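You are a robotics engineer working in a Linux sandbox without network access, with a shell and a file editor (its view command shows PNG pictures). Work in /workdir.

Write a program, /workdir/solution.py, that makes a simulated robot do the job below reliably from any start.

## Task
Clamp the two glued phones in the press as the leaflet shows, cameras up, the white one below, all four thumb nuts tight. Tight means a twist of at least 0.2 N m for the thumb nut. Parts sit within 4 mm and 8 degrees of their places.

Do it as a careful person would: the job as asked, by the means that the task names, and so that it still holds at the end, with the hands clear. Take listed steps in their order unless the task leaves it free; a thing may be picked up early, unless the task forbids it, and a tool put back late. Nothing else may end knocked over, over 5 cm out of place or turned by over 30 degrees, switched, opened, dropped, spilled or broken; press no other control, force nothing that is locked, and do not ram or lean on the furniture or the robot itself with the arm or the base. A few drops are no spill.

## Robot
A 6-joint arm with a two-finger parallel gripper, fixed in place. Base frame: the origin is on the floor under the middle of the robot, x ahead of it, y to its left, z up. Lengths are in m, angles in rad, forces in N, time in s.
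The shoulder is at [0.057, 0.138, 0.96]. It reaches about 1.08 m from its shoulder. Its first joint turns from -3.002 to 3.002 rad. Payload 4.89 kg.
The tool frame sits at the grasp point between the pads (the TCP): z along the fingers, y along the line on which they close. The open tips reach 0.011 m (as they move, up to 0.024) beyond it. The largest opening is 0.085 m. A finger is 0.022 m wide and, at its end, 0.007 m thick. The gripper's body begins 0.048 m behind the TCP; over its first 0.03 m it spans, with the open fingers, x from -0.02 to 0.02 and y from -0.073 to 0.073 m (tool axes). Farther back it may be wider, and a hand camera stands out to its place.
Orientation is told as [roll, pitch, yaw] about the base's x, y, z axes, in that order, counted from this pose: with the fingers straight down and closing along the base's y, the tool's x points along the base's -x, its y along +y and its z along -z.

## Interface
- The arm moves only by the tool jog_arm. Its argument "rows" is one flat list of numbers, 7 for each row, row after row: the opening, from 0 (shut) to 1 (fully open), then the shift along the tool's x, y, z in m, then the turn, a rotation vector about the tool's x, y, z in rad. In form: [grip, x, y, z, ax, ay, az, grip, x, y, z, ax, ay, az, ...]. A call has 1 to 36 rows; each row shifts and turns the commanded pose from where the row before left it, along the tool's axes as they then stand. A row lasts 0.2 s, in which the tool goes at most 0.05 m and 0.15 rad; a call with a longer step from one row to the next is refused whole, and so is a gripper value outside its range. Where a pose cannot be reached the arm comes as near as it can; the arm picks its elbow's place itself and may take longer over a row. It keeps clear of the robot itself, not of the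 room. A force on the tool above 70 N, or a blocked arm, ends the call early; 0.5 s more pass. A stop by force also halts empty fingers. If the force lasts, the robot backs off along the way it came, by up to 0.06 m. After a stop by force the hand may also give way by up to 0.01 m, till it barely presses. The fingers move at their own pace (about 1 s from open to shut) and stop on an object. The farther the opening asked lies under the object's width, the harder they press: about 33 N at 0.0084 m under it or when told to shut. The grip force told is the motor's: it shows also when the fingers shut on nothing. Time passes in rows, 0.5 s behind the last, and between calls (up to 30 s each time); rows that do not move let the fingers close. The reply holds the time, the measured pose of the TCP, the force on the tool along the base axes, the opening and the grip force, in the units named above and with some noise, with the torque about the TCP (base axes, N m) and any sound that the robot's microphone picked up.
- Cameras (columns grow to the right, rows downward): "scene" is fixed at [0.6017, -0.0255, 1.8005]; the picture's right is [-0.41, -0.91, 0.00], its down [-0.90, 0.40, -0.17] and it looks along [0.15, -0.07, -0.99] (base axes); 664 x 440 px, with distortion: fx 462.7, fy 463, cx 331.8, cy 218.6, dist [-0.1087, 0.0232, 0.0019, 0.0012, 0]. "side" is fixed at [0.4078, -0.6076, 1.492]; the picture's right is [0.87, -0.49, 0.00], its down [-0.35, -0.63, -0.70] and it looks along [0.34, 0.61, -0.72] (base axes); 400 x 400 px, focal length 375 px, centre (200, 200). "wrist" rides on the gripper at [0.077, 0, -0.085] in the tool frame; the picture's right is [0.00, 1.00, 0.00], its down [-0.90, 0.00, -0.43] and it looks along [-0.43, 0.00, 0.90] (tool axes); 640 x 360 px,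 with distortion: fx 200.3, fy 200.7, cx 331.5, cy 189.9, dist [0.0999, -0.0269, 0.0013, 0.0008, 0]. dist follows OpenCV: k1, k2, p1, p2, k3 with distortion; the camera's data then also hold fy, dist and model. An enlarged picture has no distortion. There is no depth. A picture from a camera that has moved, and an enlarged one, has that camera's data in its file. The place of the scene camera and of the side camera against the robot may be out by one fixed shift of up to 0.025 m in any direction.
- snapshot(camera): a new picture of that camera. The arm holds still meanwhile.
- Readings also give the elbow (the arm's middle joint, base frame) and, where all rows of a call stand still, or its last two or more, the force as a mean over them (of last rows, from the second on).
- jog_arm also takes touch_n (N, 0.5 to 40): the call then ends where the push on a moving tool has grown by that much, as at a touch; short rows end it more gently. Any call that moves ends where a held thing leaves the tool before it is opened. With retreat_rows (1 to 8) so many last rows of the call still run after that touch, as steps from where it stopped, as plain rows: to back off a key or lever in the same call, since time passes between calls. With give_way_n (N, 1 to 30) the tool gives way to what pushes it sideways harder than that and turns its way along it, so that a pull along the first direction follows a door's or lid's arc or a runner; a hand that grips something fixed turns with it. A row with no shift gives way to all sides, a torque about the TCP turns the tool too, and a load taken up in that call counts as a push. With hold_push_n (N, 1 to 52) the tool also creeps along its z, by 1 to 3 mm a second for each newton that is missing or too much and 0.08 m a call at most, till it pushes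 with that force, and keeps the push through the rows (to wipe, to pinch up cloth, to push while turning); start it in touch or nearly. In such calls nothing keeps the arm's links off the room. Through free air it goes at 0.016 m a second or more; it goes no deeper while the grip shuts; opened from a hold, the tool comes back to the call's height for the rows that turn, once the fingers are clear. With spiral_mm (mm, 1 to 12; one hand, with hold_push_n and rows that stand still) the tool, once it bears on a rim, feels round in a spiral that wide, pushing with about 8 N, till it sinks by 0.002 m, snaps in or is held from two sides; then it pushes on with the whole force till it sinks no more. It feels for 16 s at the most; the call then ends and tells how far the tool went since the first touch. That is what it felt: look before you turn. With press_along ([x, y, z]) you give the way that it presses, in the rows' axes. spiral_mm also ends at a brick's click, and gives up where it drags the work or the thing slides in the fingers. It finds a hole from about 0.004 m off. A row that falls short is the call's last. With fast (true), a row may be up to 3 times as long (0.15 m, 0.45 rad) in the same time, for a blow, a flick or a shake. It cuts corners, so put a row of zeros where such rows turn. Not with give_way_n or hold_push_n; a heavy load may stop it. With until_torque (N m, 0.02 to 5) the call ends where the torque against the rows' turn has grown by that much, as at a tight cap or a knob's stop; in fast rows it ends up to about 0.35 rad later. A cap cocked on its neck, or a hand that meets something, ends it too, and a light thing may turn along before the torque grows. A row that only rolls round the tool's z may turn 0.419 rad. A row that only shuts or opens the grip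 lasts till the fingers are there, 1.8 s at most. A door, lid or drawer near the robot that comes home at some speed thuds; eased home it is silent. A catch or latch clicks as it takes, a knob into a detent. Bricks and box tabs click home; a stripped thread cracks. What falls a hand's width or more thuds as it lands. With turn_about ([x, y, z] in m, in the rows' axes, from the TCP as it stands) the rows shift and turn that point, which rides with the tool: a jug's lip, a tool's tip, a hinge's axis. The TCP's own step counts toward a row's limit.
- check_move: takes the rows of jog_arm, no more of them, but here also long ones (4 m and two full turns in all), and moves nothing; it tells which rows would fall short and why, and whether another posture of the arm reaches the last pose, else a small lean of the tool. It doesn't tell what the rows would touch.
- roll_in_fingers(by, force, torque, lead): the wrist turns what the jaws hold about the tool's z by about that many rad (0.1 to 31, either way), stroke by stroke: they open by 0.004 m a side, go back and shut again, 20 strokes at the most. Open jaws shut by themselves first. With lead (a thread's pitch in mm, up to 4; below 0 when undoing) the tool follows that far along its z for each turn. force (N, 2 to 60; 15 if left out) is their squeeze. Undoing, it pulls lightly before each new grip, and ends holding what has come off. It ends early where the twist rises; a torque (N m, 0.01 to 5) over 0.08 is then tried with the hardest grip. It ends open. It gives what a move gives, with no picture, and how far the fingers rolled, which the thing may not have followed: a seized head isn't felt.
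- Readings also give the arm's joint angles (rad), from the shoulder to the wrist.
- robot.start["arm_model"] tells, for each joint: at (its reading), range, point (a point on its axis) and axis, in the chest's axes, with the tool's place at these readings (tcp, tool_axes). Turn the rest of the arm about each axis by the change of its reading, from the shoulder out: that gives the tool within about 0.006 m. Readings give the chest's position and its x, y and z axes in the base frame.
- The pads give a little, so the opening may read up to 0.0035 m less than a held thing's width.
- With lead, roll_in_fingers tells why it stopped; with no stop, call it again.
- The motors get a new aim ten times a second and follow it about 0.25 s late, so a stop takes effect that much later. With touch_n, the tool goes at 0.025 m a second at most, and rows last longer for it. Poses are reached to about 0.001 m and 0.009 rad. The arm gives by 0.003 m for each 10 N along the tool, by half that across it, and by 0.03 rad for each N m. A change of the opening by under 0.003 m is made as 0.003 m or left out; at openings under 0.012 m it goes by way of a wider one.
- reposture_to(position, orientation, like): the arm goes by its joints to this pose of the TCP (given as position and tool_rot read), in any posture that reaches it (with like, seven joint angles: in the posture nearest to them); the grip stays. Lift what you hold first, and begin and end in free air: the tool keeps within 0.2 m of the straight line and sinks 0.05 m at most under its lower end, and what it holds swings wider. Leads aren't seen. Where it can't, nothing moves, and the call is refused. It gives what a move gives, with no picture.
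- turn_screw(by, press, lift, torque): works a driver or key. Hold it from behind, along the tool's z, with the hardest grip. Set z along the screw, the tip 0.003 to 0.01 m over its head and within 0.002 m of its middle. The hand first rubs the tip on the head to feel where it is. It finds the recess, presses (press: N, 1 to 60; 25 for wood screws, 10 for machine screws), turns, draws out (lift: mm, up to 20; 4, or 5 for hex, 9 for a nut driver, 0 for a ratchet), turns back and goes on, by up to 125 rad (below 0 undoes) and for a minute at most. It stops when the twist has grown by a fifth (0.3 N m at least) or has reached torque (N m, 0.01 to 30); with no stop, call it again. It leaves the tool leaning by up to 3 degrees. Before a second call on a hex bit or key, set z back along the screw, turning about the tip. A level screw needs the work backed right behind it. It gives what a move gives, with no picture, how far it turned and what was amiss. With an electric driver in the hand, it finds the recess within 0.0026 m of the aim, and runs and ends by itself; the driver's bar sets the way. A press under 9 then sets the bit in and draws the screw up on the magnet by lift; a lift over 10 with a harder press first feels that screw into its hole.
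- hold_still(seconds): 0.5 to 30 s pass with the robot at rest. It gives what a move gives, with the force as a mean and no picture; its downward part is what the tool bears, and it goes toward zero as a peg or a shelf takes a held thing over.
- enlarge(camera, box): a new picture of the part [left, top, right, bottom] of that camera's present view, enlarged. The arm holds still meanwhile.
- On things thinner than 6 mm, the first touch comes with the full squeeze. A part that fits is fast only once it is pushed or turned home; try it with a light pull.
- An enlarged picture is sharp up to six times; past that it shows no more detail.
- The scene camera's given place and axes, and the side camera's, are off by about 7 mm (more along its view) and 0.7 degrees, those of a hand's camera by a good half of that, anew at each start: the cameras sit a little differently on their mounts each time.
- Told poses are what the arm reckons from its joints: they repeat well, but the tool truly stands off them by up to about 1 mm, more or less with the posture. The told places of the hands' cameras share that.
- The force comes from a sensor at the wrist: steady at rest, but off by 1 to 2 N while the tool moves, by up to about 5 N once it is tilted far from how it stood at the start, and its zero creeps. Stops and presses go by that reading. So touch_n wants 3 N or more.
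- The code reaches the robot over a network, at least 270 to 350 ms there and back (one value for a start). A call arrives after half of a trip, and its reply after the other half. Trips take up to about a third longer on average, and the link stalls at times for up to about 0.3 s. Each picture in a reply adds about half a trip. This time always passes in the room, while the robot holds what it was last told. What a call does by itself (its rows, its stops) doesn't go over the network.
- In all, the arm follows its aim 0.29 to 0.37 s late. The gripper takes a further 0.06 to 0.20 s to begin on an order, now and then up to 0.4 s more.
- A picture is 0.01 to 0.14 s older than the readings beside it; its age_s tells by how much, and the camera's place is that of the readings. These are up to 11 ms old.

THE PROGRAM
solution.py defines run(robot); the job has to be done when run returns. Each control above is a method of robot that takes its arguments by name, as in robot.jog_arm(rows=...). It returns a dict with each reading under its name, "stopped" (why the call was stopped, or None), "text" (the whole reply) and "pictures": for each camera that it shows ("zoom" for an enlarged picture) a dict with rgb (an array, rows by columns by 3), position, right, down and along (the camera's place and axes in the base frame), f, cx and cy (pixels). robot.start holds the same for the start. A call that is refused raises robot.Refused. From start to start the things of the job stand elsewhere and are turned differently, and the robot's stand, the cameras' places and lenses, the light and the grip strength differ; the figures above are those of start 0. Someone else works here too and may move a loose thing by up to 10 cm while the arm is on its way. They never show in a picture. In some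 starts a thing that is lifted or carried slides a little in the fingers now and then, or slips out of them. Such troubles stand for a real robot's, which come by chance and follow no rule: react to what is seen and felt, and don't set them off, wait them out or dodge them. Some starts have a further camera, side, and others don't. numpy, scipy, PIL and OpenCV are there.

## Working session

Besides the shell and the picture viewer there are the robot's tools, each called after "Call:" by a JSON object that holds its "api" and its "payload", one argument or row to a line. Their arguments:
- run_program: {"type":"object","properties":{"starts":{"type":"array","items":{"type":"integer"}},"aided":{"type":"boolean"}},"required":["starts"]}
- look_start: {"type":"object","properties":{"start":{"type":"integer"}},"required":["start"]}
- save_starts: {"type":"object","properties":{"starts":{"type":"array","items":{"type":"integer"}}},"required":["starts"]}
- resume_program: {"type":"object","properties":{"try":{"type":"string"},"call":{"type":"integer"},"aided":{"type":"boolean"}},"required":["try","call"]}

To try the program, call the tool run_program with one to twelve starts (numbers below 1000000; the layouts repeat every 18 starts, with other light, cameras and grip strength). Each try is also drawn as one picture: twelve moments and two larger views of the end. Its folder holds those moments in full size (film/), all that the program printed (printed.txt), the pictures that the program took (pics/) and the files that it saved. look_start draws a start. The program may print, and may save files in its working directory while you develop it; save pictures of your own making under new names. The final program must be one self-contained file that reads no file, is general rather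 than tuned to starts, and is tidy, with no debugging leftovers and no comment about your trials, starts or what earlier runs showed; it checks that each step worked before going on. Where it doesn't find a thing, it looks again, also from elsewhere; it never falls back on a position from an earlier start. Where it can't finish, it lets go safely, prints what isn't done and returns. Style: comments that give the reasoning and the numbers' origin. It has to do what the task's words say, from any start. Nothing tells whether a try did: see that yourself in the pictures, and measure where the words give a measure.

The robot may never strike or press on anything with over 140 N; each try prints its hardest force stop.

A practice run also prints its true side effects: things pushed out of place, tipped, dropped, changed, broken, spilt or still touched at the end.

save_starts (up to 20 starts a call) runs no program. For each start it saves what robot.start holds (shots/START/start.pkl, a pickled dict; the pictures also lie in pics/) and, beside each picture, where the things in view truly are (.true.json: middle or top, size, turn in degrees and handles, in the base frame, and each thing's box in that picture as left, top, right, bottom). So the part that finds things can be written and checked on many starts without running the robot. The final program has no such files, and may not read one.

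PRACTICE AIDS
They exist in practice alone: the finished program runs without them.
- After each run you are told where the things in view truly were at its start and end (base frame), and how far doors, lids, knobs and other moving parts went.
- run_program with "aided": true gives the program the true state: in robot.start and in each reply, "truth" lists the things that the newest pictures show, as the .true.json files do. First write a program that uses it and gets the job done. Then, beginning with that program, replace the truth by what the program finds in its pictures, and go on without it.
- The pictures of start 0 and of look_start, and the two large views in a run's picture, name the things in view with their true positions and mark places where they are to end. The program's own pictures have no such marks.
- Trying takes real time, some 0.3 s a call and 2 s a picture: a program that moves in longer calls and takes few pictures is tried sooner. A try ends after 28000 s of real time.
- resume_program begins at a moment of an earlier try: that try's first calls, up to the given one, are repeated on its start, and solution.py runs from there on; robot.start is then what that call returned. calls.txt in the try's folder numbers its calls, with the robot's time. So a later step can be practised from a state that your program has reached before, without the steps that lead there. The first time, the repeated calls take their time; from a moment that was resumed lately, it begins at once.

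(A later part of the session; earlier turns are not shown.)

```bash
cd /workdir && for d in runs/021_start* runs/025_start*; do echo "$(basename $d) pullfail=$(grep -c 'pull.*False' $d/log.txt) spiral=$(grep -c 'spiral short' $d/log.txt) aside=$(grep -c 'set aside' $d/log.txt) flatshort=$(grep -cE 'insert short ([4-9]|[1-9][0-9])' $d/log.txt) $(grep -m1 ' press \[' $d/log.txt | sed 's/.*mount//; s/scene.*//') | steady x: $(grep -A1 -E 'held (thumb|buffer)' $d/log.txt | grep steady | sed 's/.*steady [0-9.]* \[ *//' | awk '{printf "%s ", $1}')"; done
```

```text
021_start54 pullfail=0 spiral=0 aside=0 flatshort=0  [1.9 3.  0.6] [-0.4 -0.1  0.5]  | steady x: 0.3 -0.2 -0. 0.5 -0. -0.5 0.4 -0.3 
021_start55 pullfail=0 spiral=0 aside=0 flatshort=0  [ 0.6  3.1 -5.4] [-0.1 -0.1 -0.2]  | steady x: 0.2 -0.1 0.4 0.1 -0.4 0.9 0.6 -0.4 
021_start56 pullfail=1 spiral=1 aside=0 flatshort=3  [-3.3 -0.3 -2. ] [-0.1  0.3  0. ]  | steady x: 1.3 0.5 0.2 0.4 0.3 -0.3 1.3 0.8 0.7 
021_start57 pullfail=0 spiral=1 aside=0 flatshort=3  [ 0.8 -2.2  2.4] [ 0.4 -0.3  0.1]  | steady x: -0.2 -0. -0.2 0.3 -0.6 -0.5 0.4 -1.1 
021_start58 pullfail=15 spiral=0 aside=2 flatshort=0  [-1.1 -1.9  0.9] [-0.3  0.1  0.1]  | steady x: -1. -0.7 -1.3 -0.7 -1.3 -1.6 -0.4 -0.3 -2.2 -0.1 -0. -0. -0. 0.2 -0. -0. -0. -0. -0. -0.5 -0.1 -0.2 -0.2 
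021_start59 pullfail=0 spiral=0 aside=0 flatshort=0  [-1.7 -2.8 -4.8] [ 0.  -0.3  0.5]  | steady x: 0.7 0.7 0.5 0.1 -0.3 0.3 0.2 1.2 
021_start60 pullfail=0 spiral=2 aside=0 flatshort=2  [ 6.1  0.2 -0.8] [-0.5 -0.2  0.2]  | steady x: -0.1 -0.2 0.4 0.9 0.3 0.4 -0.6 0.5 
021_start61 pullfail=0 spiral=0 aside=1 flatshort=0  [ 2.  -2.8  0.9] [-0.2  0.1 -0.4]  | steady x: -0.2 -0.8 -0.9 -2.2 -0.7 0.5 -0. 0.4 1. 
021_start62 pullfail=0 spiral=0 aside=0 flatshort=0  [-0.4  1.7  2.8] [ 0.  -0.2  0. ]  | steady x: 0.2 0.6 -0.1 0.7 1. 0.4 -0.2 0.4 
021_start63 pullfail=0 spiral=0 aside=0 flatshort=0  [ 0.1 -4.   4.5] [-0.   0.1 -0.1]  | steady x: -0.3 -0.2 -0.1 0.6 1.2 -0.6 -0.1 0.4 
021_start64 pullfail=3 spiral=3 aside=2 flatshort=3  [ 1.4  0.  -0.2] [0.  0.  0.3]  | steady x: -0.5 0.1 -0.4 -0.9 -0.6 0.1 0.5 -0.6 -0.9 -0.2 -0.1 
021_start65 pullfail=0 spiral=1 aside=0 flatshort=2  [-0.  -2.6  3. ] [-0.1 -0.   0.2]  | steady x: -0.7 -1.1 -0. 0.1 -0.1 -0.4 -0.1 0.1 
025_start66 pullfail=0 spiral=0 aside=0 flatshort=0  [ 0.6 -1.8 -7.2] [ 0.1 -0.2  0.3]  | steady x: 1.5 1. 0.3 -0.1 1.2 0. 1.2 -0.5 
025_start67 pullfail=0 spiral=0 aside=3 flatshort=1  [-0.3  0.2  0. ] [-0.1 -0.1  0.1]  | steady x: 0.2 0.3 0.8 0.3 -0.5 -0.9 0.4 -0.5 
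025_start68 pullfail=0 spiral=2 aside=0 flatshort=2  [-2.2 -1.6  8.5] [-0.4  0.  -0.2]  | steady x: -0.2 -1. -0.7 0.2 0.9 0.2 0.4 0.1 
025_start69 pullfail=0 spiral=0 aside=0 flatshort=0  [-6.9  1.4 -5.7] [-0.2  0.1  0. ]  | steady x: 0.6 0.6 0.7 0.2 0.5 0.2 0.6 0.1 
025_start70 pullfail=0 spiral=2 aside=0 flatshort=3  [-2.6  0.9  1. ] [-0.4 -0.4 -0.3]  | steady x: 0.3 0.4 0.4 0.8 0.7 0.2 -0.2 1.4 
025_start71 pullfail=0 spiral=2 aside=0 flatshort=3  [-3.2 -0.5  2.3] [ 0.1 -0.1  0.2]  | steady x: 0.8 0.6 0.7 0. 0.8 1. 0.6 -0.2 
025_start72 pullfail=0 spiral=0 aside=0 flatshort=0  [0.2 1.4 1.2] [0.5 0.  0.5]  | steady x: -0.1 0.4 0.2 -0.3 0.8 0.3 0.3 0.1 
025_start73 pullfail=7 spiral=3 aside=2 flatshort=7  [-1.3 -1.1 -7.7] [ 0.2 -0.2 -0.4]  | steady x: -0.2 -0.9 -1. -0.7 -0.6 -0.6 -1.5 -1.2 -3.1 -0.1 -0. -0.1 0. -1.5 -0.2 0.2 
025_start74 pullfail=0 spiral=0 aside=0 flatshort=0  [-1.6 -2.  -0.4] [-0.2  0.2 -0.6]  | steady x: 0.1 -0.1 0.3 -0.1 0.9 1.6 0.8 -0.5 
025_start75 pullfail=0 spiral=1 aside=0 flatshort=1  [ 3.5 -0.7 -1. ] [ 0.  -0.1  0.5]  | steady x: 0.2 0.4 0.2 0.1 -0.4 -0.5 0.2 0.5 
025_start76 pullfail=0 spiral=1 aside=0 flatshort=1  [-1.1 -1.  -1.8] [-0.  -0.1  0.5]  | steady x: -1.2 -0.8 -0.6 -0.3 -0.7 -0.5 -0.3 -0.2 
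025_start77 pullfail=0 spiral=0 aside=1 flatshort=1  [ 0.9 -1.6 -2.4] [ 0.1  0.  -0. ]  | steady x: 0.5 0.2 0.1 0. -0.1 -0.1 0.2 -0.6 
```

```bash
cd /workdir && awk '$1>689 && $1<1000' runs/025_start73/log.txt | grep -E "held|steady|sunk|aside|gripped|stroke 0|stroke 1 " | cut -c1-130 | head -60
```

```text
 689.9 pull sunk -2.6 False [0.3, -0.3, -0.3]
 701.9 held thumb nut 0.85 [-3.1 -0.  -0.2] [-0.  -0.4  0. ]
 701.9   steady 0.86 [-3.1 -0.  -0.1] [-0.  -0.1  0. ] s060
 706.3 nut sunk 2.1 [0.1, 0.6, 1.5]
 710.2 first stroke sunk 2.1 None [-1.7, -0.6, 4.1]
 712.1 pull sunk -2.3 False [0.1, 0.2, -0.3]
 724.0 held thumb nut 0.84 [-0.  0. -0.] [-0.  -0.3 -0. ]
 724.0   steady 0.84 [-0.1  0.  -0. ] [-0.  -0.1 -0. ] s061
 736.5 nut sunk 2.1 [-0.2, 0.5, 1.5]
 740.3 first stroke sunk 2.1 None [-0.7, -1.9, 4.2]
 742.2 pull sunk -2.4 False [0.0, 0.0, -0.6]
 754.1 held thumb nut 0.84 [ 0.  0. -0.] [-0.  -0.3 -0. ]
 754.1   steady 0.84 [-0.  0. -0.] [-0.  -0.1 -0. ] s062
 761.1 nut sunk 1.9 [-0.9, 1.2, 6.1]
 764.9 first stroke sunk 2.0 None [-1.3, -1.4, 9.6]
 766.9 pull sunk 0.1 False [0.5, -0.2, -0.1]
 778.7 held thumb nut 0.84 [ 0.   0.  -0.1] [-0.  -0.2 -0. ]
 778.7   steady 0.85 [-0.1  0.  -0. ] [-0.  -0.1  0. ] s063
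 783.2 nut sunk 2.1 [0.5, 0.3, 1.1]
 787.0 first stroke sunk 2.2 None [0.8, -0.7, 3.4]
 789.0 pull sunk -2.2 False [0.6, 0.6, -0.4]
 800.8 held thumb nut 0.84 [ 0.1  0.  -0.1] [-0.  -0.2 -0. ]
 800.8   steady 0.84 [ 0.  0. -0.] [-0.  -0.1 -0. ] s064
 810.9 nut sunk 1.9 [0.1, 0.2, 1.4]
 814.7 first stroke sunk 2.0 None [0.6, -1.4, 3.0]
 816.6 pull sunk -2.4 False [0.5, 0.4, -0.4]
 825.9 set aside short -2.0 lean 0 at [199. -66.   0.] True
 841.0 gripped 0.0266 True [ 0.3  0.  26.7] [180.  -0.   0.] [0.0, 0.2, 1.1]
 853.6 held thumb nut 0.87 [-2.2 -0.   0.8] [-0.   0.7  0. ]
 853.6   steady 0.83 [-1.5 -0.  -0. ] [-0.   0.2 -0. ] s067
 858.1 nut sunk 2.4 [-0.9, -2.0, 1.1]
 861.9 first stroke sunk 3.8 None [2.5, 2.5, 0.9]
 863.5 pull sunk 3.8 True [0.4, 1.2, 0.1]
 874.9 stroke 0 short 5.5 [0.1 0.1] [1.0, 0.1, 0.9] 0.0259 
 886.7 stroke 1 short 3.5 [0.1 0.1] [0.2, 0.7, 0.9] 0.0259 
 946.0 gripped 0.0263 True [ 1.   0.  27.3] [  39.  -175.7   -0. ] [0.5, 0.8, 0.6]
 952.6 held thumb nut 0.88 [-0.9 -0.   0.9] [-0.   0.6  0. ]
 952.6   steady 0.84 [-0.2 -0.   0. ] [-0.   0.1 -0. ] s070
 957.0 nut sunk 2.0 [-0.3, 1.2, 1.1]
 961.0 first stroke sunk 3.3 None [0.6, 1.2, 0.3]
 962.5 pull sunk 3.3 True [-0.5, 1.2, -0.8]
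 974.3 stroke 0 short 6.6 [0.3 0.7] [2.8, 3.1, 0.7] 0.0266 
 985.7 stroke 1 short 5.7 [0.8 0.5] [1.9, 3.4, 1.9] 0.0263 
```

```bash
cd /workdir && wc -l parts/*.py && cat build.py
```

```text
   244 parts/10_geometry.py
    44 parts/15_debug.py
   202 parts/20_vision.py
   318 parts/30_finding.py
   185 parts/40_arm.py
   157 parts/50_room.py
   428 parts/60_bench.py
   578 parts/70_job.py
  2156 total
import glob,sys,re
files=sorted(glob.glob('/workdir/parts/*.py'))
src='\n\n'.join(open(f).read().strip('\n')+'\n' for f in files)
extra=[a for a in sys.argv[1:] if a.endswith('.py')]
if 'final' in sys.argv:
    src=''.join(l for l in src.splitlines(True) if '#DBG' not in l)
    src=re.sub(r'\n{4,}','\n\n\n',src)
for e in extra: src+='\n\n'+open(e).read()
open('/workdir/solution.py','w').write(src)
compile(src,'solution.py','exec'); print(len(src.splitlines()),'lines')
```

```bash
cd /workdir && cat parts/70_job.py
```

```text
# ---------------------------------------------------------------- the job

SQUEEZE = 9 * MM                     # an opening this far under the width gives the full 33 N
STROKE = 2.9                         # the last joint's angle at each end of a turning stroke
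SNUG_TORQUE = 0.12
TIGHT_TORQUE = 0.24                  # 0.2 N m is asked for; the rest is for the sensor's error
NOTCHES = 6                          # a nut is felt so often from one of its eight ribs to the next
NOTCH = 45 * DEG / NOTCHES
SPARE_TRIES = 12                     # for each step of the leaflet
# The parts have about 1 mm of play in the press, and the tool may truly stand 1 mm off. So a
# part that is blocked is measured anew, and then tried this far to each side.
RETRIES = in_mm((0, 0, 0), (0, 0, 0), (0, 1, 0), (0, -1, 0), (1, 0, 0), (-1, 0, 0))


def turns(kind):
    """In how many ways round a part fits its seat."""
    return 36 if kind.round else 1 if kind in PHONES else 2


def is_seated(part, seat):
    """Has a part that slipped out fallen into its place, or a nut onto its stud?"""
    kind, local = part.kind, inverse(seat) @ part.frame
    twist = wrap(turns(kind) * yaw_of(local)) / turns(kind) * (not kind.round)
    above = STUD_SIZE[2] if kind is NUT else 2 * MM
    return (np.hypot(*local[:2, 3]) < 2.5 * MM and -2 * MM < local[2, 3] < above
            and max(lean_of(local), abs(twist)) < 4 * DEG)


class Job(Bench):
    """The steps of the leaflet."""

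    def __init__(self, robot):
        super().__init__(robot)
        self.grasp = None                # the one that holds the held part
        self.tried = []                  # the hand's poses at all grasps so far
        self.knocked = False             # a heavy part may have hit the pins
        self.tight = {}                  # for each nut, as it was last felt

    def assemble(self):
        self.calibrate()
        self.survey()
        self.mount(PIN, [self.press @ pose(hole) for hole in PIN_HOLES])
        height = BASE_SIZE[2]
        for kind in (PAD, WHITE, PAD, GREEN, PAD, PLATE):
            self.mount(kind, [self.press @ flat(0, 0, height)])
            height += kind.size[2]
        for kind in (SLEEVE, NUT):
            self.mount(kind, [self.press @ flat(*stud, height) for stud in STUDS])
            height += kind.size[2]
        # Crosswise until none turns any more: a nut may go on once the others share its load.
        for _ in range(4):
            turned = [self.tighten(nut) for nut in self.fitted(NUT)]
            if not any(turned):
                break
        if not all(self.tight.values()):
            raise Trouble("a nut did not come tight")

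    def mount(self, kind, seats):
        """Fill these seats with parts of a kind, starting anew after each mishap."""
        for _ in range(len(seats) + SPARE_TRIES):
            log("=== mount", kind.name, "real %.0f" % (_time.time() - _DBG["t0"]))  #DBG
            part = self.choose(kind, seats)
            seats.sort(key=lambda seat: not is_seated(part, seat))
            if not is_seated(part, seats[0]):
                done = self.fetch(part) and self.install(seats[0])
            elif kind is NUT:
                log("fell onto its stud")  #DBG
                done = self.resume_nut(part, seats[0])
            else:
                log("fell into its seat")  #DBG
                self.loose.remove(part)
                done = True
            if done:
                self.mounted.append(Part(kind, seats.pop(0)))
            if self.knocked and not self.missing(kind):
                self.check_pins()
            if not seats:
                return
        raise Trouble(f"a {kind.name} could not be brought to its place")

    def fitted(self, kind):
        return [part for part in self.mounted if part.kind is kind]

    def left_to_do(self):
        steps = [("fit", KIT[kind] - len(self.fitted(kind)), kind) for kind in KIT]
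        steps.append(("tighten", KIT[NUT] - sum(self.tight.values()), NUT))
        return ", ".join(f"{verb} {count} x {kind.name}" for verb, count, kind in steps if count)

    def withdraw(self):
        """Put down whatever is still held, and take the hand away."""
        try:
            if self.holds():
                self.set_aside()
            self.let_go()
            self.park(self.arm.aim[:3, 3] if self.press is None else self.press[:3, 3])
        except (Trouble, self.robot.Refused) as trouble:
            self.arm.grip(self.arm.width() + FINGER_PLAY)
            print(f"The hand has let go, but could not be withdrawn: {trouble}.")

    # ---- taking a part

    def choose(self, kind, seats):
        """The part of a kind to take next: one that has strayed, else the nearest."""
        while self.missing(kind) and self.search(kind, seats):
            pass
        parts = [part for part in self.loose if part.kind is kind]
        if not parts:
            raise Trouble(f"no {kind.name} is to be found")
        shoulder = pose(self.arm.shoulder)
        return min(parts, key=lambda part: (not part.strayed, apart(part.frame, shoulder)))

    def plan_grasp(self, part):
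        """The best grasp, and rather not one that has been tried before."""
        def repeats(hand):
            return any(np.abs(hand - other).max() < 0.3 and apart(hand, other) < 12 * MM
                       for other in nearby)

        nearby = [hand for hand in self.tried if np.linalg.norm(hand[:3, 3] - part.middle()) < 0.1]
        options = list(grasps(part)) if lean_of(part.frame) < 1 * DEG else []
        if part.strayed:
            options += [option._replace(cost=option.cost + 5) for option in grasps_anyhow(part)]
        return self.best((option._replace(cost=option.cost + 12 * repeats(option.hand))
                          for option in options), around=part)

    def sight(self, part, leeway):
        """Measure a part where it is expected. Gives whether it is there."""
        kind = part.kind
        view = self.look(part.outline(), leeway * (1.5 if kind.round else 3.5))
        frame, score = refine(view, kind, part.frame, leeway, 0.5 * MM)
        log("sight", kind.name, round(score, 2), show(inverse(part.frame) @ frame), sketch(view, [(kind, frame)], "see " + kind.name))  #DBG
        # Pads and sleeves fit to 0.85 and more; glare hides a part of the others' edges.
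        if score < (0.7 if kind in (PAD, SLEEVE) else 0.5):
            self.forget(part)
            return False
        frame[2, 3] = part.frame[2, 3]
        part.frame = frame
        part.note_lens(view)
        return True

    def overlook(self, part, grasp):
        """A place over the mat, where nothing tall stands, from which a part is seen."""
        local = apply(inverse(self.press), part.frame[:3, 3])
        local[:2] = np.clip(local[:2], self.mat[0] - [0, 0.1], self.mat[1] - [0, 20 * MM])
        hand = self.aloft(hand_pose(apply(self.press, local), 0))
        way = part.frame[:2, 3] - hand[:2, 3]
        yaw = self.arm.bearing(hand[:3, 3]) if grasp is None else yaw_and_lean(grasp.hand)[0]
        if np.linalg.norm(way) > 30 * MM:
            yaw = np.arctan2(way[1], way[0])
        hand = hand_pose(hand[:3, 3], yaw)
        last = self.arm.posture(hand)[2]
        return hand @ flat(0, 0, 0, np.clip(last, -ROLL_LIMIT, ROLL_LIMIT) - last)

    def fetch(self, part):
        """Pick up a part. It may have been moved meanwhile, so it is sighted on the way down."""
        if part.strayed:
            return self.retrieve(part)
        self.rise()
        self.arm.opening = part.kind.width + FINGER_PLAY
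        self.travel(self.overlook(part, self.plan_grasp(part)))
        if not self.sight(part, 12 * MM):
            return False
        grasp = self.plan_grasp(part)
        if grasp is None:
            self.shove(part)
            return False
        self.come_down(raised(grasp.hand, 38 * MM))
        before = part.frame
        if not self.sight(part, 5 * MM):
            return False
        if apart(before, part.frame) > 4 * MM or angle_between(before, part.frame) > 4 * DEG:
            return False
        grasp = grasp._replace(hand=part.frame @ inverse(before) @ grasp.hand)
        self.go(raised(grasp.hand, 22 * MM))
        return self.pick_up(part, grasp, [grasp.hand])

    def retrieve(self, part):
        """Pick up a part that a search has just measured, however it lies."""
        grasp = self.plan_grasp(part)
        if grasp is None:
            self.shove(part)
            return False
        start = self.arm.within_reach(backed(grasp.hand, 35 * MM))
        self.arm.opening = grasp.width + FINGER_PLAY
        try:
            self.travel(start)
        except OutOfReach:
            self.tried.append(grasp.hand)
            return False
        return self.pick_up(part, grasp, [start, grasp.hand])

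    def come_down(self, hand):
        if apart(hand, self.arm.aim) > 15 * MM or angle_between(hand, self.arm.aim) > 45 * DEG:
            self.travel(hand)
        self.go(hand)

    def shove(self, part):
        """Slide a part that is out of reach or hemmed in to where it can be gripped."""
        kind, before, points, others = part.kind, part.frame, part.cloud(), self.solids(but=part)
        least = np.minimum(clearances(points, others).min(1) - 0.5 * MM, 3 * MM)
        yaws = yaw_of(before) + np.arange(0, 360, 30 if kind.round else 90) * DEG
        for distance, way in product(in_mm(30, 50, 70, 90, 110), map(heading, yaws)):
            sweep = np.vstack([points + way * gone for gone in np.linspace(8 * MM, distance, 8)])
            if ((clearances(sweep, others).min(1) < least).any()
                    or self.off_mat(points + way * distance) > max(self.off_mat(points), 0)):
                continue
            # Two fingers apart push it straight.
            spacing = round(0.35 * np.ptp(points @ np.cross(UP, way)), 3) * (not kind.round)
            push = self.best(pushes(points, way, spacing))
            part.frame = shifted(before, way * distance)
            grasp = push and self.plan_grasp(part)
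            if grasp and self.arm.posture(grasp.hand)[0] > 30 * MM:
                log("shove", distance, way)  #DBG
                self.push(push, way, distance)
                if part.strayed:
                    self.forget(part)
                return
            part.frame = before
        raise Trouble(f"there is no room to grip a {kind.name}")

    def push(self, start, way, distance):
        """Come down behind a thing and push it gently along."""
        self.rise()
        self.arm.opening = start.width
        self.travel(start.hand)
        self.go(raised(start.hand, 38 * MM))
        if not self.arm.move(start.hand, step=5 * MM, touch_n=7):
            self.arm.move(shifted(start.hand, way * (distance + PUSH_GAP)), step=5 * MM, touch_n=12)
        log("shoved", self.arm.reading["stopped"], self.arm.reading["contact_force"])  #DBG
        self.go(shifted(self.arm.aim, -5 * MM * way))

    def take_hold(self, part, grasp, approach):
        """Feel the way in through the poses of `approach` and grip. Gives whether it holds."""
        arm, kind = self.arm, part.kind
        self.tried.append(grasp.hand)
        if any(arm.move(hand, step=5 * MM, touch_n=7) for hand in approach):
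            log("blocked", np.round(change(grasp.hand, arm.aim)[:3] / MM, 1), arm.reading["contact_force"])  #DBG
            self.go(backed(arm.aim, 20 * MM))
            self.forget(part)
            return False
        arm.grip(grasp.width - SQUEEZE if grasp.square else 0)
        # The fingers centre and square the part; only the hand's other errors stay with it.
        error = change(arm.measured(), grasp.hand) * [1, 0, 1, 0, 1, 0]
        self.loose.remove(part)
        self.held, part.frame = part, nudge(error) @ inverse(grasp.hand) @ part.frame
        if kind.reversible and part.frame[2, 2] > 0:
            part.frame = kind.turned_over(part.frame)
        self.grasp = grasp._replace(square=grasp.square and abs(arm.width() - grasp.width) < 4 * MM)
        log("gripped", arm.width(), self.grasp.square, show(part.frame), arm.reading["contact_force"])  #DBG
        return self.holds() or self.lose()

    def pick_up(self, part, grasp, approach):
        if not self.take_hold(part, grasp, approach):
            return False
        # One that has strayed may be wedged, and is not to be torn out.
        if part.strayed and self.arm.move(raised(self.arm.aim, 35 * MM), step=5 * MM, touch_n=25):
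            return self.lose()
        self.rise()
        return self.holds() or self.lose()

    def lose(self):
        """Give up the held part: where it is now has to be found out."""
        log("LOST", self.held.kind.name, self.arm.width(), show(inverse(self.press) @ self.arm.measured()), (self.arm.reading["stopped"] or "")[:60])  #DBG
        self.clue = apply(self.arm.measured(), self.held.middle())
        self.knocked |= not self.held.kind.round
        self.let_go()
        return False

    def let_go(self, retreat=0.0):
        self.arm.grip(max(self.arm.width(), self.grasp.width if self.held else 0) + FINGER_PLAY)
        self.held = None
        if retreat:
            self.go(backed(self.arm.aim, retreat), step=15 * MM)
        self.rise()

    # ---- placing a part

    def measure_held(self):
        """Look how the part sits in the fingers now. Gives whether it was made out."""
        part, kind = self.held, self.held.kind
        shape = SQUEEZED_PAD if kind is PAD else kind
        margin = 6 * MM if kind.round else 15 * MM
        view = self.look(apply(self.arm.measured(), part.outline()), margin)
        hand = self.hand_in(view)
        expected, pivot = hand @ part.frame, hand @ pose((0, 0, tip_reach(kind.width) - 5 * MM))
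        yaw = 0 if kind.round else 0.05
        slide = 8 * MM if kind.round else 20 * MM
        frame, share = fit([view], shape, expected, [slide, 1 * MM, 4 * MM, 0.01, 0.2, yaw], pivot,
                           grid(x=(-slide, slide, 1 * MM), z=(-3 * MM, 9 * MM, 1.5 * MM),
                                pitch=(-0.48, 0.48, 0.04)))
        log("held", kind.name, round(share, 2), show(inverse(pivot) @ frame @ inverse(expected) @ pivot))  #DBG
        # A small part's distance shows poorly, so unless it has plainly slid, its depth in
        # the fingers is taken to be the same as before.
        spread = [1 * MM, 1 * MM, 0.2 * MM, 0.005, 0.01, yaw]
        steady, steady_share = fit([view], shape, expected, spread, pivot)
        if steady_share > share - 0.06:
            frame, share = steady, steady_share
        log("  steady", round(steady_share, 2), show(inverse(pivot) @ steady @ inverse(expected) @ pivot), sketch(view, [(shape, frame)], "held " + kind.name))  #DBG
        if share < 0.4:
            return False
        part.frame = inverse(hand) @ frame
        part.note_lens(view, hand)
        part.frame[1, 3] = 0             # the fingers centre it better than the camera measures
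        return True

    def plan_place(self, seat):
        """The hand's pose that puts the held part on a seat, in any turn that suits the part."""
        part, kind = self.held, self.held.kind
        hands = [seat @ flat(0, 0, 0, yaw) @ inverse(part.frame)
                 for yaw in np.linspace(0, 2 * np.pi, turns(kind), endpoint=False)]
        # A nut has to turn about the tool's axis, and the first stroke is to be a long one.
        if not self.grasp.square or kind is NUT and hand_lean(hands[0]) > 3 * DEG:
            return None
        place = self.best(Option(hand, 3 * self.arm.posture(hand)[2] * (kind is NUT), kind.width)
                          for hand in hands)
        return place and place.hand

    def install(self, seat):
        """Bring the held part to its seat and let go. Gives whether it is there."""
        kind = self.held.kind
        for offset in RETRIES:
            hand = self.plan_place(seat)
            if hand is None:
                break
            self.travel(hand)
            if not self.holds():
                return self.lose()
            if not self.measure_held():
                break
            hand = self.plan_place(seat @ pose(offset))
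            if hand is None:
                break
            if angle_between(hand, self.arm.aim) > 15 * DEG:
                self.travel(hand)
            if self.insert(hand, seat):
                self.let_go()
                return self.confirm(kind, seat)
            if not self.holds():
                return self.lose()
            self.knocked |= not kind.round
        self.set_aside()
        return False

    def insert(self, hand, seat):
        """Lower the held part into the press. Gives whether it has come home."""
        def short():
            return (arm.measured() - hand)[2, 3]

        arm, kind = self.arm, self.held.kind
        mouth = self.level + (BASE_SIZE[2] if kind is PIN else STUD_SIZE[2]) - seat[2, 3]
        if self.holds():
            arm.settle(raised(hand, mouth + 5 * MM), self.held.frame[:3, 3])
        if not self.holds():
            return False
        if kind is NUT:
            return self.start_nut(raised(hand, mouth)) and self.run_nut_down(seat)
        # A flat part that catches by one end turns in the fingers at about 5 N; the round
        # ones need more to ride in over their chamfers.
        arm.move(raised(hand, -1.5 * MM), step=4 * MM, touch_n=10 if kind.round else 4)
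        log("insert short %.1f" % (short() / MM), (arm.reading["stopped"] or "")[:50], arm.reading["contact_force"], arm.width())  #DBG
        if kind.round and self.holds() and short() > mouth - 4 * MM:
            down = (-UP @ arm.aim[:3, :3]).tolist()
            arm.send([arm.aim] * 2, hold_push_n=10, spiral_mm=2.5, press_along=down)
            log("spiral short %.1f" % (short() / MM), np.round((arm.measured() - hand)[:2, 3] / MM, 1), arm.reading["text"][:400])  #DBG
        return self.holds() and short() < 3.5 * MM

    def confirm(self, kind, seat):
        """Has a part stayed on its seat as the hand went away?"""
        share = tint_share(self.look(apply(seat, kind.body), 10 * MM), kind, seat)
        log("confirm %.2f" % share)  #DBG
        if share < 0.3:
            self.clue = seat[:3, 3]
        return share >= 0.3

    def check_pins(self):
        """Push upright a pin that was knocked askew in its hole, or fit it anew if it is gone."""
        self.knocked = False
        for pin in self.fitted(PIN):
            for _ in range(3):
                frame = self.measure_pin(pin.frame)
                if frame is None:
                    self.mounted.remove(pin)
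                    self.clue = pin.middle()
                    self.mount(PIN, [pin.frame])
                    break
                top = apply(frame, np.vstack(drum(*in_mm(5, 44, 54, 0))))
                off = (top.mean(0) - pin.frame[:3, 3]) * [1, 1, 0]
                distance = np.linalg.norm(off)
                # A pin that leans lets the stack stand off by as much again, and 1 mm more;
                # pushed upright, it takes the stack back with it.
                start = distance > 2 * MM and self.best(pushes(top, -off / distance, 0.0))
                if not start:
                    break
                log("straighten", np.round(off / MM, 1))  #DBG
                self.push(start, -off / distance, distance)

    def measure_pin(self, seat):
        """How a pin stands in its hole, seen from outside the press; None if it is not there."""
        inward = np.arctan2(*(self.press - seat)[1::-1, 3])
        stand = self.best(
            Option(self.aloft(hand_pose(seat[:3, 3], inward + by)), 6 * abs(by), FULL_OPENING)
            for by in np.arange(-60, 61, 20) * DEG)
        if stand is None:
            raise Trouble("there is no room to look at a stop pin")
        self.rise()
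        self.arm.opening = FULL_OPENING
        self.travel(stand.hand)
        view = self.look(apply(seat, PIN.body), 15 * MM)
        view.hide(apply(seat, np.vstack(drum(*in_mm(9, 0, 14, 0)))))
        frame, share = fit([view], PIN, seat, [0.5 * MM, 0.5 * MM, 0, 0.1, 0.1, 0], seat,
                           grid(roll=(-0.2, 0.2, 0.02), pitch=(-0.2, 0.2, 0.02)))
        log("pin check %.2f tint %.2f lean %.1f" % (share, tint_share(view, PIN, frame), lean_of(frame) / DEG), np.round((apply(frame, 49 * MM * UP) - seat[:3, 3])[:2] / MM, 1), sketch(view, [(PIN, frame)], "pin"), check_truth(Part(PIN, frame)))  #DBG
        return frame if share > 0.4 else None

    def free_spots(self, kind):
        """The roomiest spots of the mat within easy reach, each with a cost for want of room."""
        ticks = [np.arange(low + 50 * MM, high - 40 * MM, 20 * MM) for low, high in self.mat.T]
        spots = np.array([spot for spot in apply(self.press, list(product(*ticks, [0])))
                          if self.arm.posture(hand_pose(spot, 0))[0] > 70 * MM])
        # The mat's front edge is near the bench's, and what tips over may roll.
        front = apply(inverse(self.press), spots)[:, 1] - self.mat[0, 1]
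        room = np.minimum(clearances(spots + 3 * MM * UP, self.solids()).min(0), 0.8 * front)
        return [(spots[i], max(0, kind.size[0] / 2 + 40 * MM - room[i]) / (5 * MM))
                for i in np.argsort(-room)[:25]]

    def set_aside(self):
        """Put the held part down on a free spot of the mat, from where it is taken anew."""
        part, kind, sure = self.held, self.held.kind, self.grasp.square
        width = round(self.arm.width(), 3)
        self.rise()
        options = (Option(shifted(rest.hand, spot), rest.cost + cost, width)
                   for rest, (spot, cost) in product(rests(part, width), self.free_spots(kind)))
        place = self.best(options, load=part.cloud())
        if place is None:
            raise Trouble(f"there is no room to set down a {kind.name}")
        self.travel(place.hand)
        if self.holds():
            self.go(raised(place.hand, 20 * MM if sure else 70 * MM))
        if not self.holds():
            self.lose()
            return
        self.arm.move(raised(place.hand, -4 * MM if sure else -25 * MM), step=4 * MM, touch_n=6)
        frame, short = place.hand @ part.frame, (self.arm.measured() - place.hand)[2, 3]
        log("set aside short %.1f lean %.0f at" % (short / MM, lean_of(frame) / DEG), np.round((inverse(self.press) @ frame)[:3, 3] / MM), self.holds())  #DBG
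        self.loose.append(Part(kind, flat(*frame[:2, 3], self.level, yaw_of(frame))))
        self.loose[-1].lens_evidence = part.lens_evidence
        if not (sure and self.holds() and lean_of(frame) < 1 * DEG and abs(short) < 4 * MM):
            self.forget(self.loose[-1])
        self.let_go(retreat=40 * MM)

    # ---- the nuts

    def screwed(self, angle, pitch=THREAD_PITCH):
        """The hand's pose after a roll that follows a thread."""
        return self.arm.aim @ flat(0, 0, pitch * angle / (2 * np.pi), angle)

    def stroke(self, end, pitch=THREAD_PITCH):
        """Poses that roll the hand until its last joint is at `end`."""
        angle = end - self.arm.posture(self.arm.aim)[2]
        count = int(abs(angle) / 0.41) + 1
        return [self.screwed(angle * (done + 1) / count, pitch) for done in range(count)]

    def hover_over(self, nut):
        """Bring the open hand over a nut on its stud. Gives a grasp that leaves room to turn."""
        options = (option._replace(cost=self.arm.posture(option.hand)[2])
                   for option in grasps(nut) if hand_lean(option.hand) < 1 * DEG)
        grasp = self.best(options, around=nut)
        if grasp is None:
            raise Trouble("there is no room to grip a nut on its stud")
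        self.rise()
        self.arm.opening = NUT.width + FINGER_PLAY
        self.travel(grasp.hand)
        self.go(raised(grasp.hand, 18 * MM))
        return grasp

    def resume_nut(self, nut, seat):
        """Screw on a nut that has fallen onto a stud. Gives whether it is snug."""
        nut.frame = flat(*seat[:2, 3], nut.frame[2, 3])
        grasp = self.hover_over(nut)
        if not self.take_hold(nut, grasp, [grasp.hand]):
            return False
        if not (self.start_nut(grasp.hand) and self.run_nut_down(seat)):
            return self.install(seat)
        self.let_go()
        return True

    def start_nut(self, tip):
        """Set the held nut on its stud's tip and give it a turn. Gives whether the thread took."""
        arm = self.arm
        arm.move(raised(tip, -5 * MM), step=2 * MM, touch_n=6)
        log("nut sunk %.1f" % ((tip - arm.measured())[2, 3] / MM), arm.reading["contact_force"])  #DBG
        if self.holds():
            arm.send(self.stroke(STROKE), until_torque=SNUG_TORQUE)
        log("first stroke sunk %.1f" % ((tip - arm.measured())[2, 3] / MM), arm.reading["stopped"], arm.reading["contact_force"])  #DBG
        pulled = self.holds() and arm.move(raised(arm.aim, 6 * MM), step=1.5 * MM, touch_n=4)
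        log("pull sunk %.1f" % ((tip - arm.measured())[2, 3] / MM), bool(pulled), arm.reading["contact_force"])  #DBG
        return bool(pulled) and self.holds()

    def turn_nut(self, seat, end, **guards):
        """Let go, roll back on the stud's axis, grip and roll to `end`. Gives why it stopped."""
        arm = self.arm
        # However it has slid in the fingers, a started nut is at least 3 mm down its stud.
        highest = self.level + STUD_SIZE[2] - 3 * MM + NUT.tip_height + tip_reach(NUT.width)
        arm.grip(NUT.width + FINGER_PLAY)
        arm.move(hand_pose([*seat[:2, 3], min(arm.aim[2, 3], highest)], yaw_and_lean(arm.aim)[0]))
        arm.send(self.stroke(-end, pitch=0), last_opening=NUT.width - SQUEEZE)
        return self.holds() and arm.send(self.stroke(end), **guards)

    def run_nut_down(self, seat):
        """Turn a started nut, stroke by stroke, until it is snug on its sleeve."""
        arm, stops, count = self.arm, 0, 0
        snug = seat[2, 3] + NUT.tip_height + tip_reach(NUT.width)
        while count < 12 and stops < 3 and self.holds():
            stopped = self.turn_nut(seat, STROKE, until_torque=SNUG_TORQUE)
            log("stroke", count, "short %.1f" % ((arm.measured()[2, 3] - snug) / MM), np.round((arm.measured() - seat)[:2, 3] / MM, 1), arm.reading["contact_force"], arm.width(), (stopped or "")[:50])  #DBG
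            if stopped and arm.measured()[2, 3] < snug + 3 * MM:
                return True
            count, stops = count + 1, stops + bool(stopped)
        # It binds on the way, or never meets the sleeve: take it off again.
        for _ in range(count + 1 if self.holds() else 0):
            log("undo")  #DBG
            self.turn_nut(seat, -STROKE)
        return False

    def tighten(self, nut):
        """Turn a snug nut as far as it goes, and note if it is tight. Gives whether it turned."""
        arm, felt = self.arm, []
        if arm.move(self.hover_over(nut).hand, step=4 * MM, touch_n=7):
            raise Trouble("the fingers did not get round a nut")
        for _ in range(3):
            self.tight[nut], widths = self.twist_home()
            felt += widths
            if self.tight[nut]:
                break
            arm.grip(NUT.width + FINGER_PLAY)
            arm.send(self.stroke(-STROKE, pitch=0))
        self.let_go()
        # While a nut stands still, the opening repeats from rib to rib.
        return any(abs(one - other) > 1 * MM for one, other in zip(felt, felt[NOTCHES:]))

    def twist_home(self):
        """One slow stroke with the hardest grip. Gives whether the nut is tight, and the openings.

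        Friction on the sleeve alone can take 0.5 N m, so the twist does not tell that a nut is
        home. It is once it stands still: rib after rib then forces the fingers 2 mm apart.
        """
        arm = self.arm
        idle = arm.reading["moment"][2]
        arm.grip(0)
        twists, widths, last_rib = [], [arm.width()], -np.inf
        log("tighten: idle", idle, "grip", arm.reading["gripper_force"], widths)  #DBG
        trace = []  #DBG
        for notch in range(int((STROKE - arm.posture(arm.aim)[2]) / NOTCH)):
            if arm.send([self.screwed(NOTCH)] * 3):
                log("tighten stopped", arm.reading["stopped"], trace)  #DBG
                break
            twists.append(arm.reading["moment"][2] - idle)
            widths.append(arm.width())
            trace.append("%.0f/%.0f" % (100 * twists[-1], 1e4 * arm.width() - 240))  #DBG
            if "crack" in arm.reading["text"]: log("CRACK", arm.reading["text"])  #DBG
            if widths[-2] <= min(widths) + 1 * MM < widths[-1]:
                if notch - last_rib <= NOTCHES and max(twists[-NOTCHES:]) > TIGHT_TORQUE:
                    log("tight", *trace, arm.reading["position"], arm.reading["contact_force"])  #DBG
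                    return True, widths
                last_rib = notch
        log("tighten stroke over", *trace)  #DBG
        return False, widths


def run(robot):
    job = Job(robot)
    try:
        job.assemble()
        print("The phones are clamped and all four nuts are tight.")
    except (Trouble, robot.Refused) as trouble:
        print(f"Not finished: {trouble}. Left to do: {job.left_to_do()}.")
    final_truth(job)  #DBG
    job.withdraw()
    print("real %.0f sim %.0f" % (_time.time() - _DBG["t0"], job.arm.reading["time_s"]))  #DBG
```

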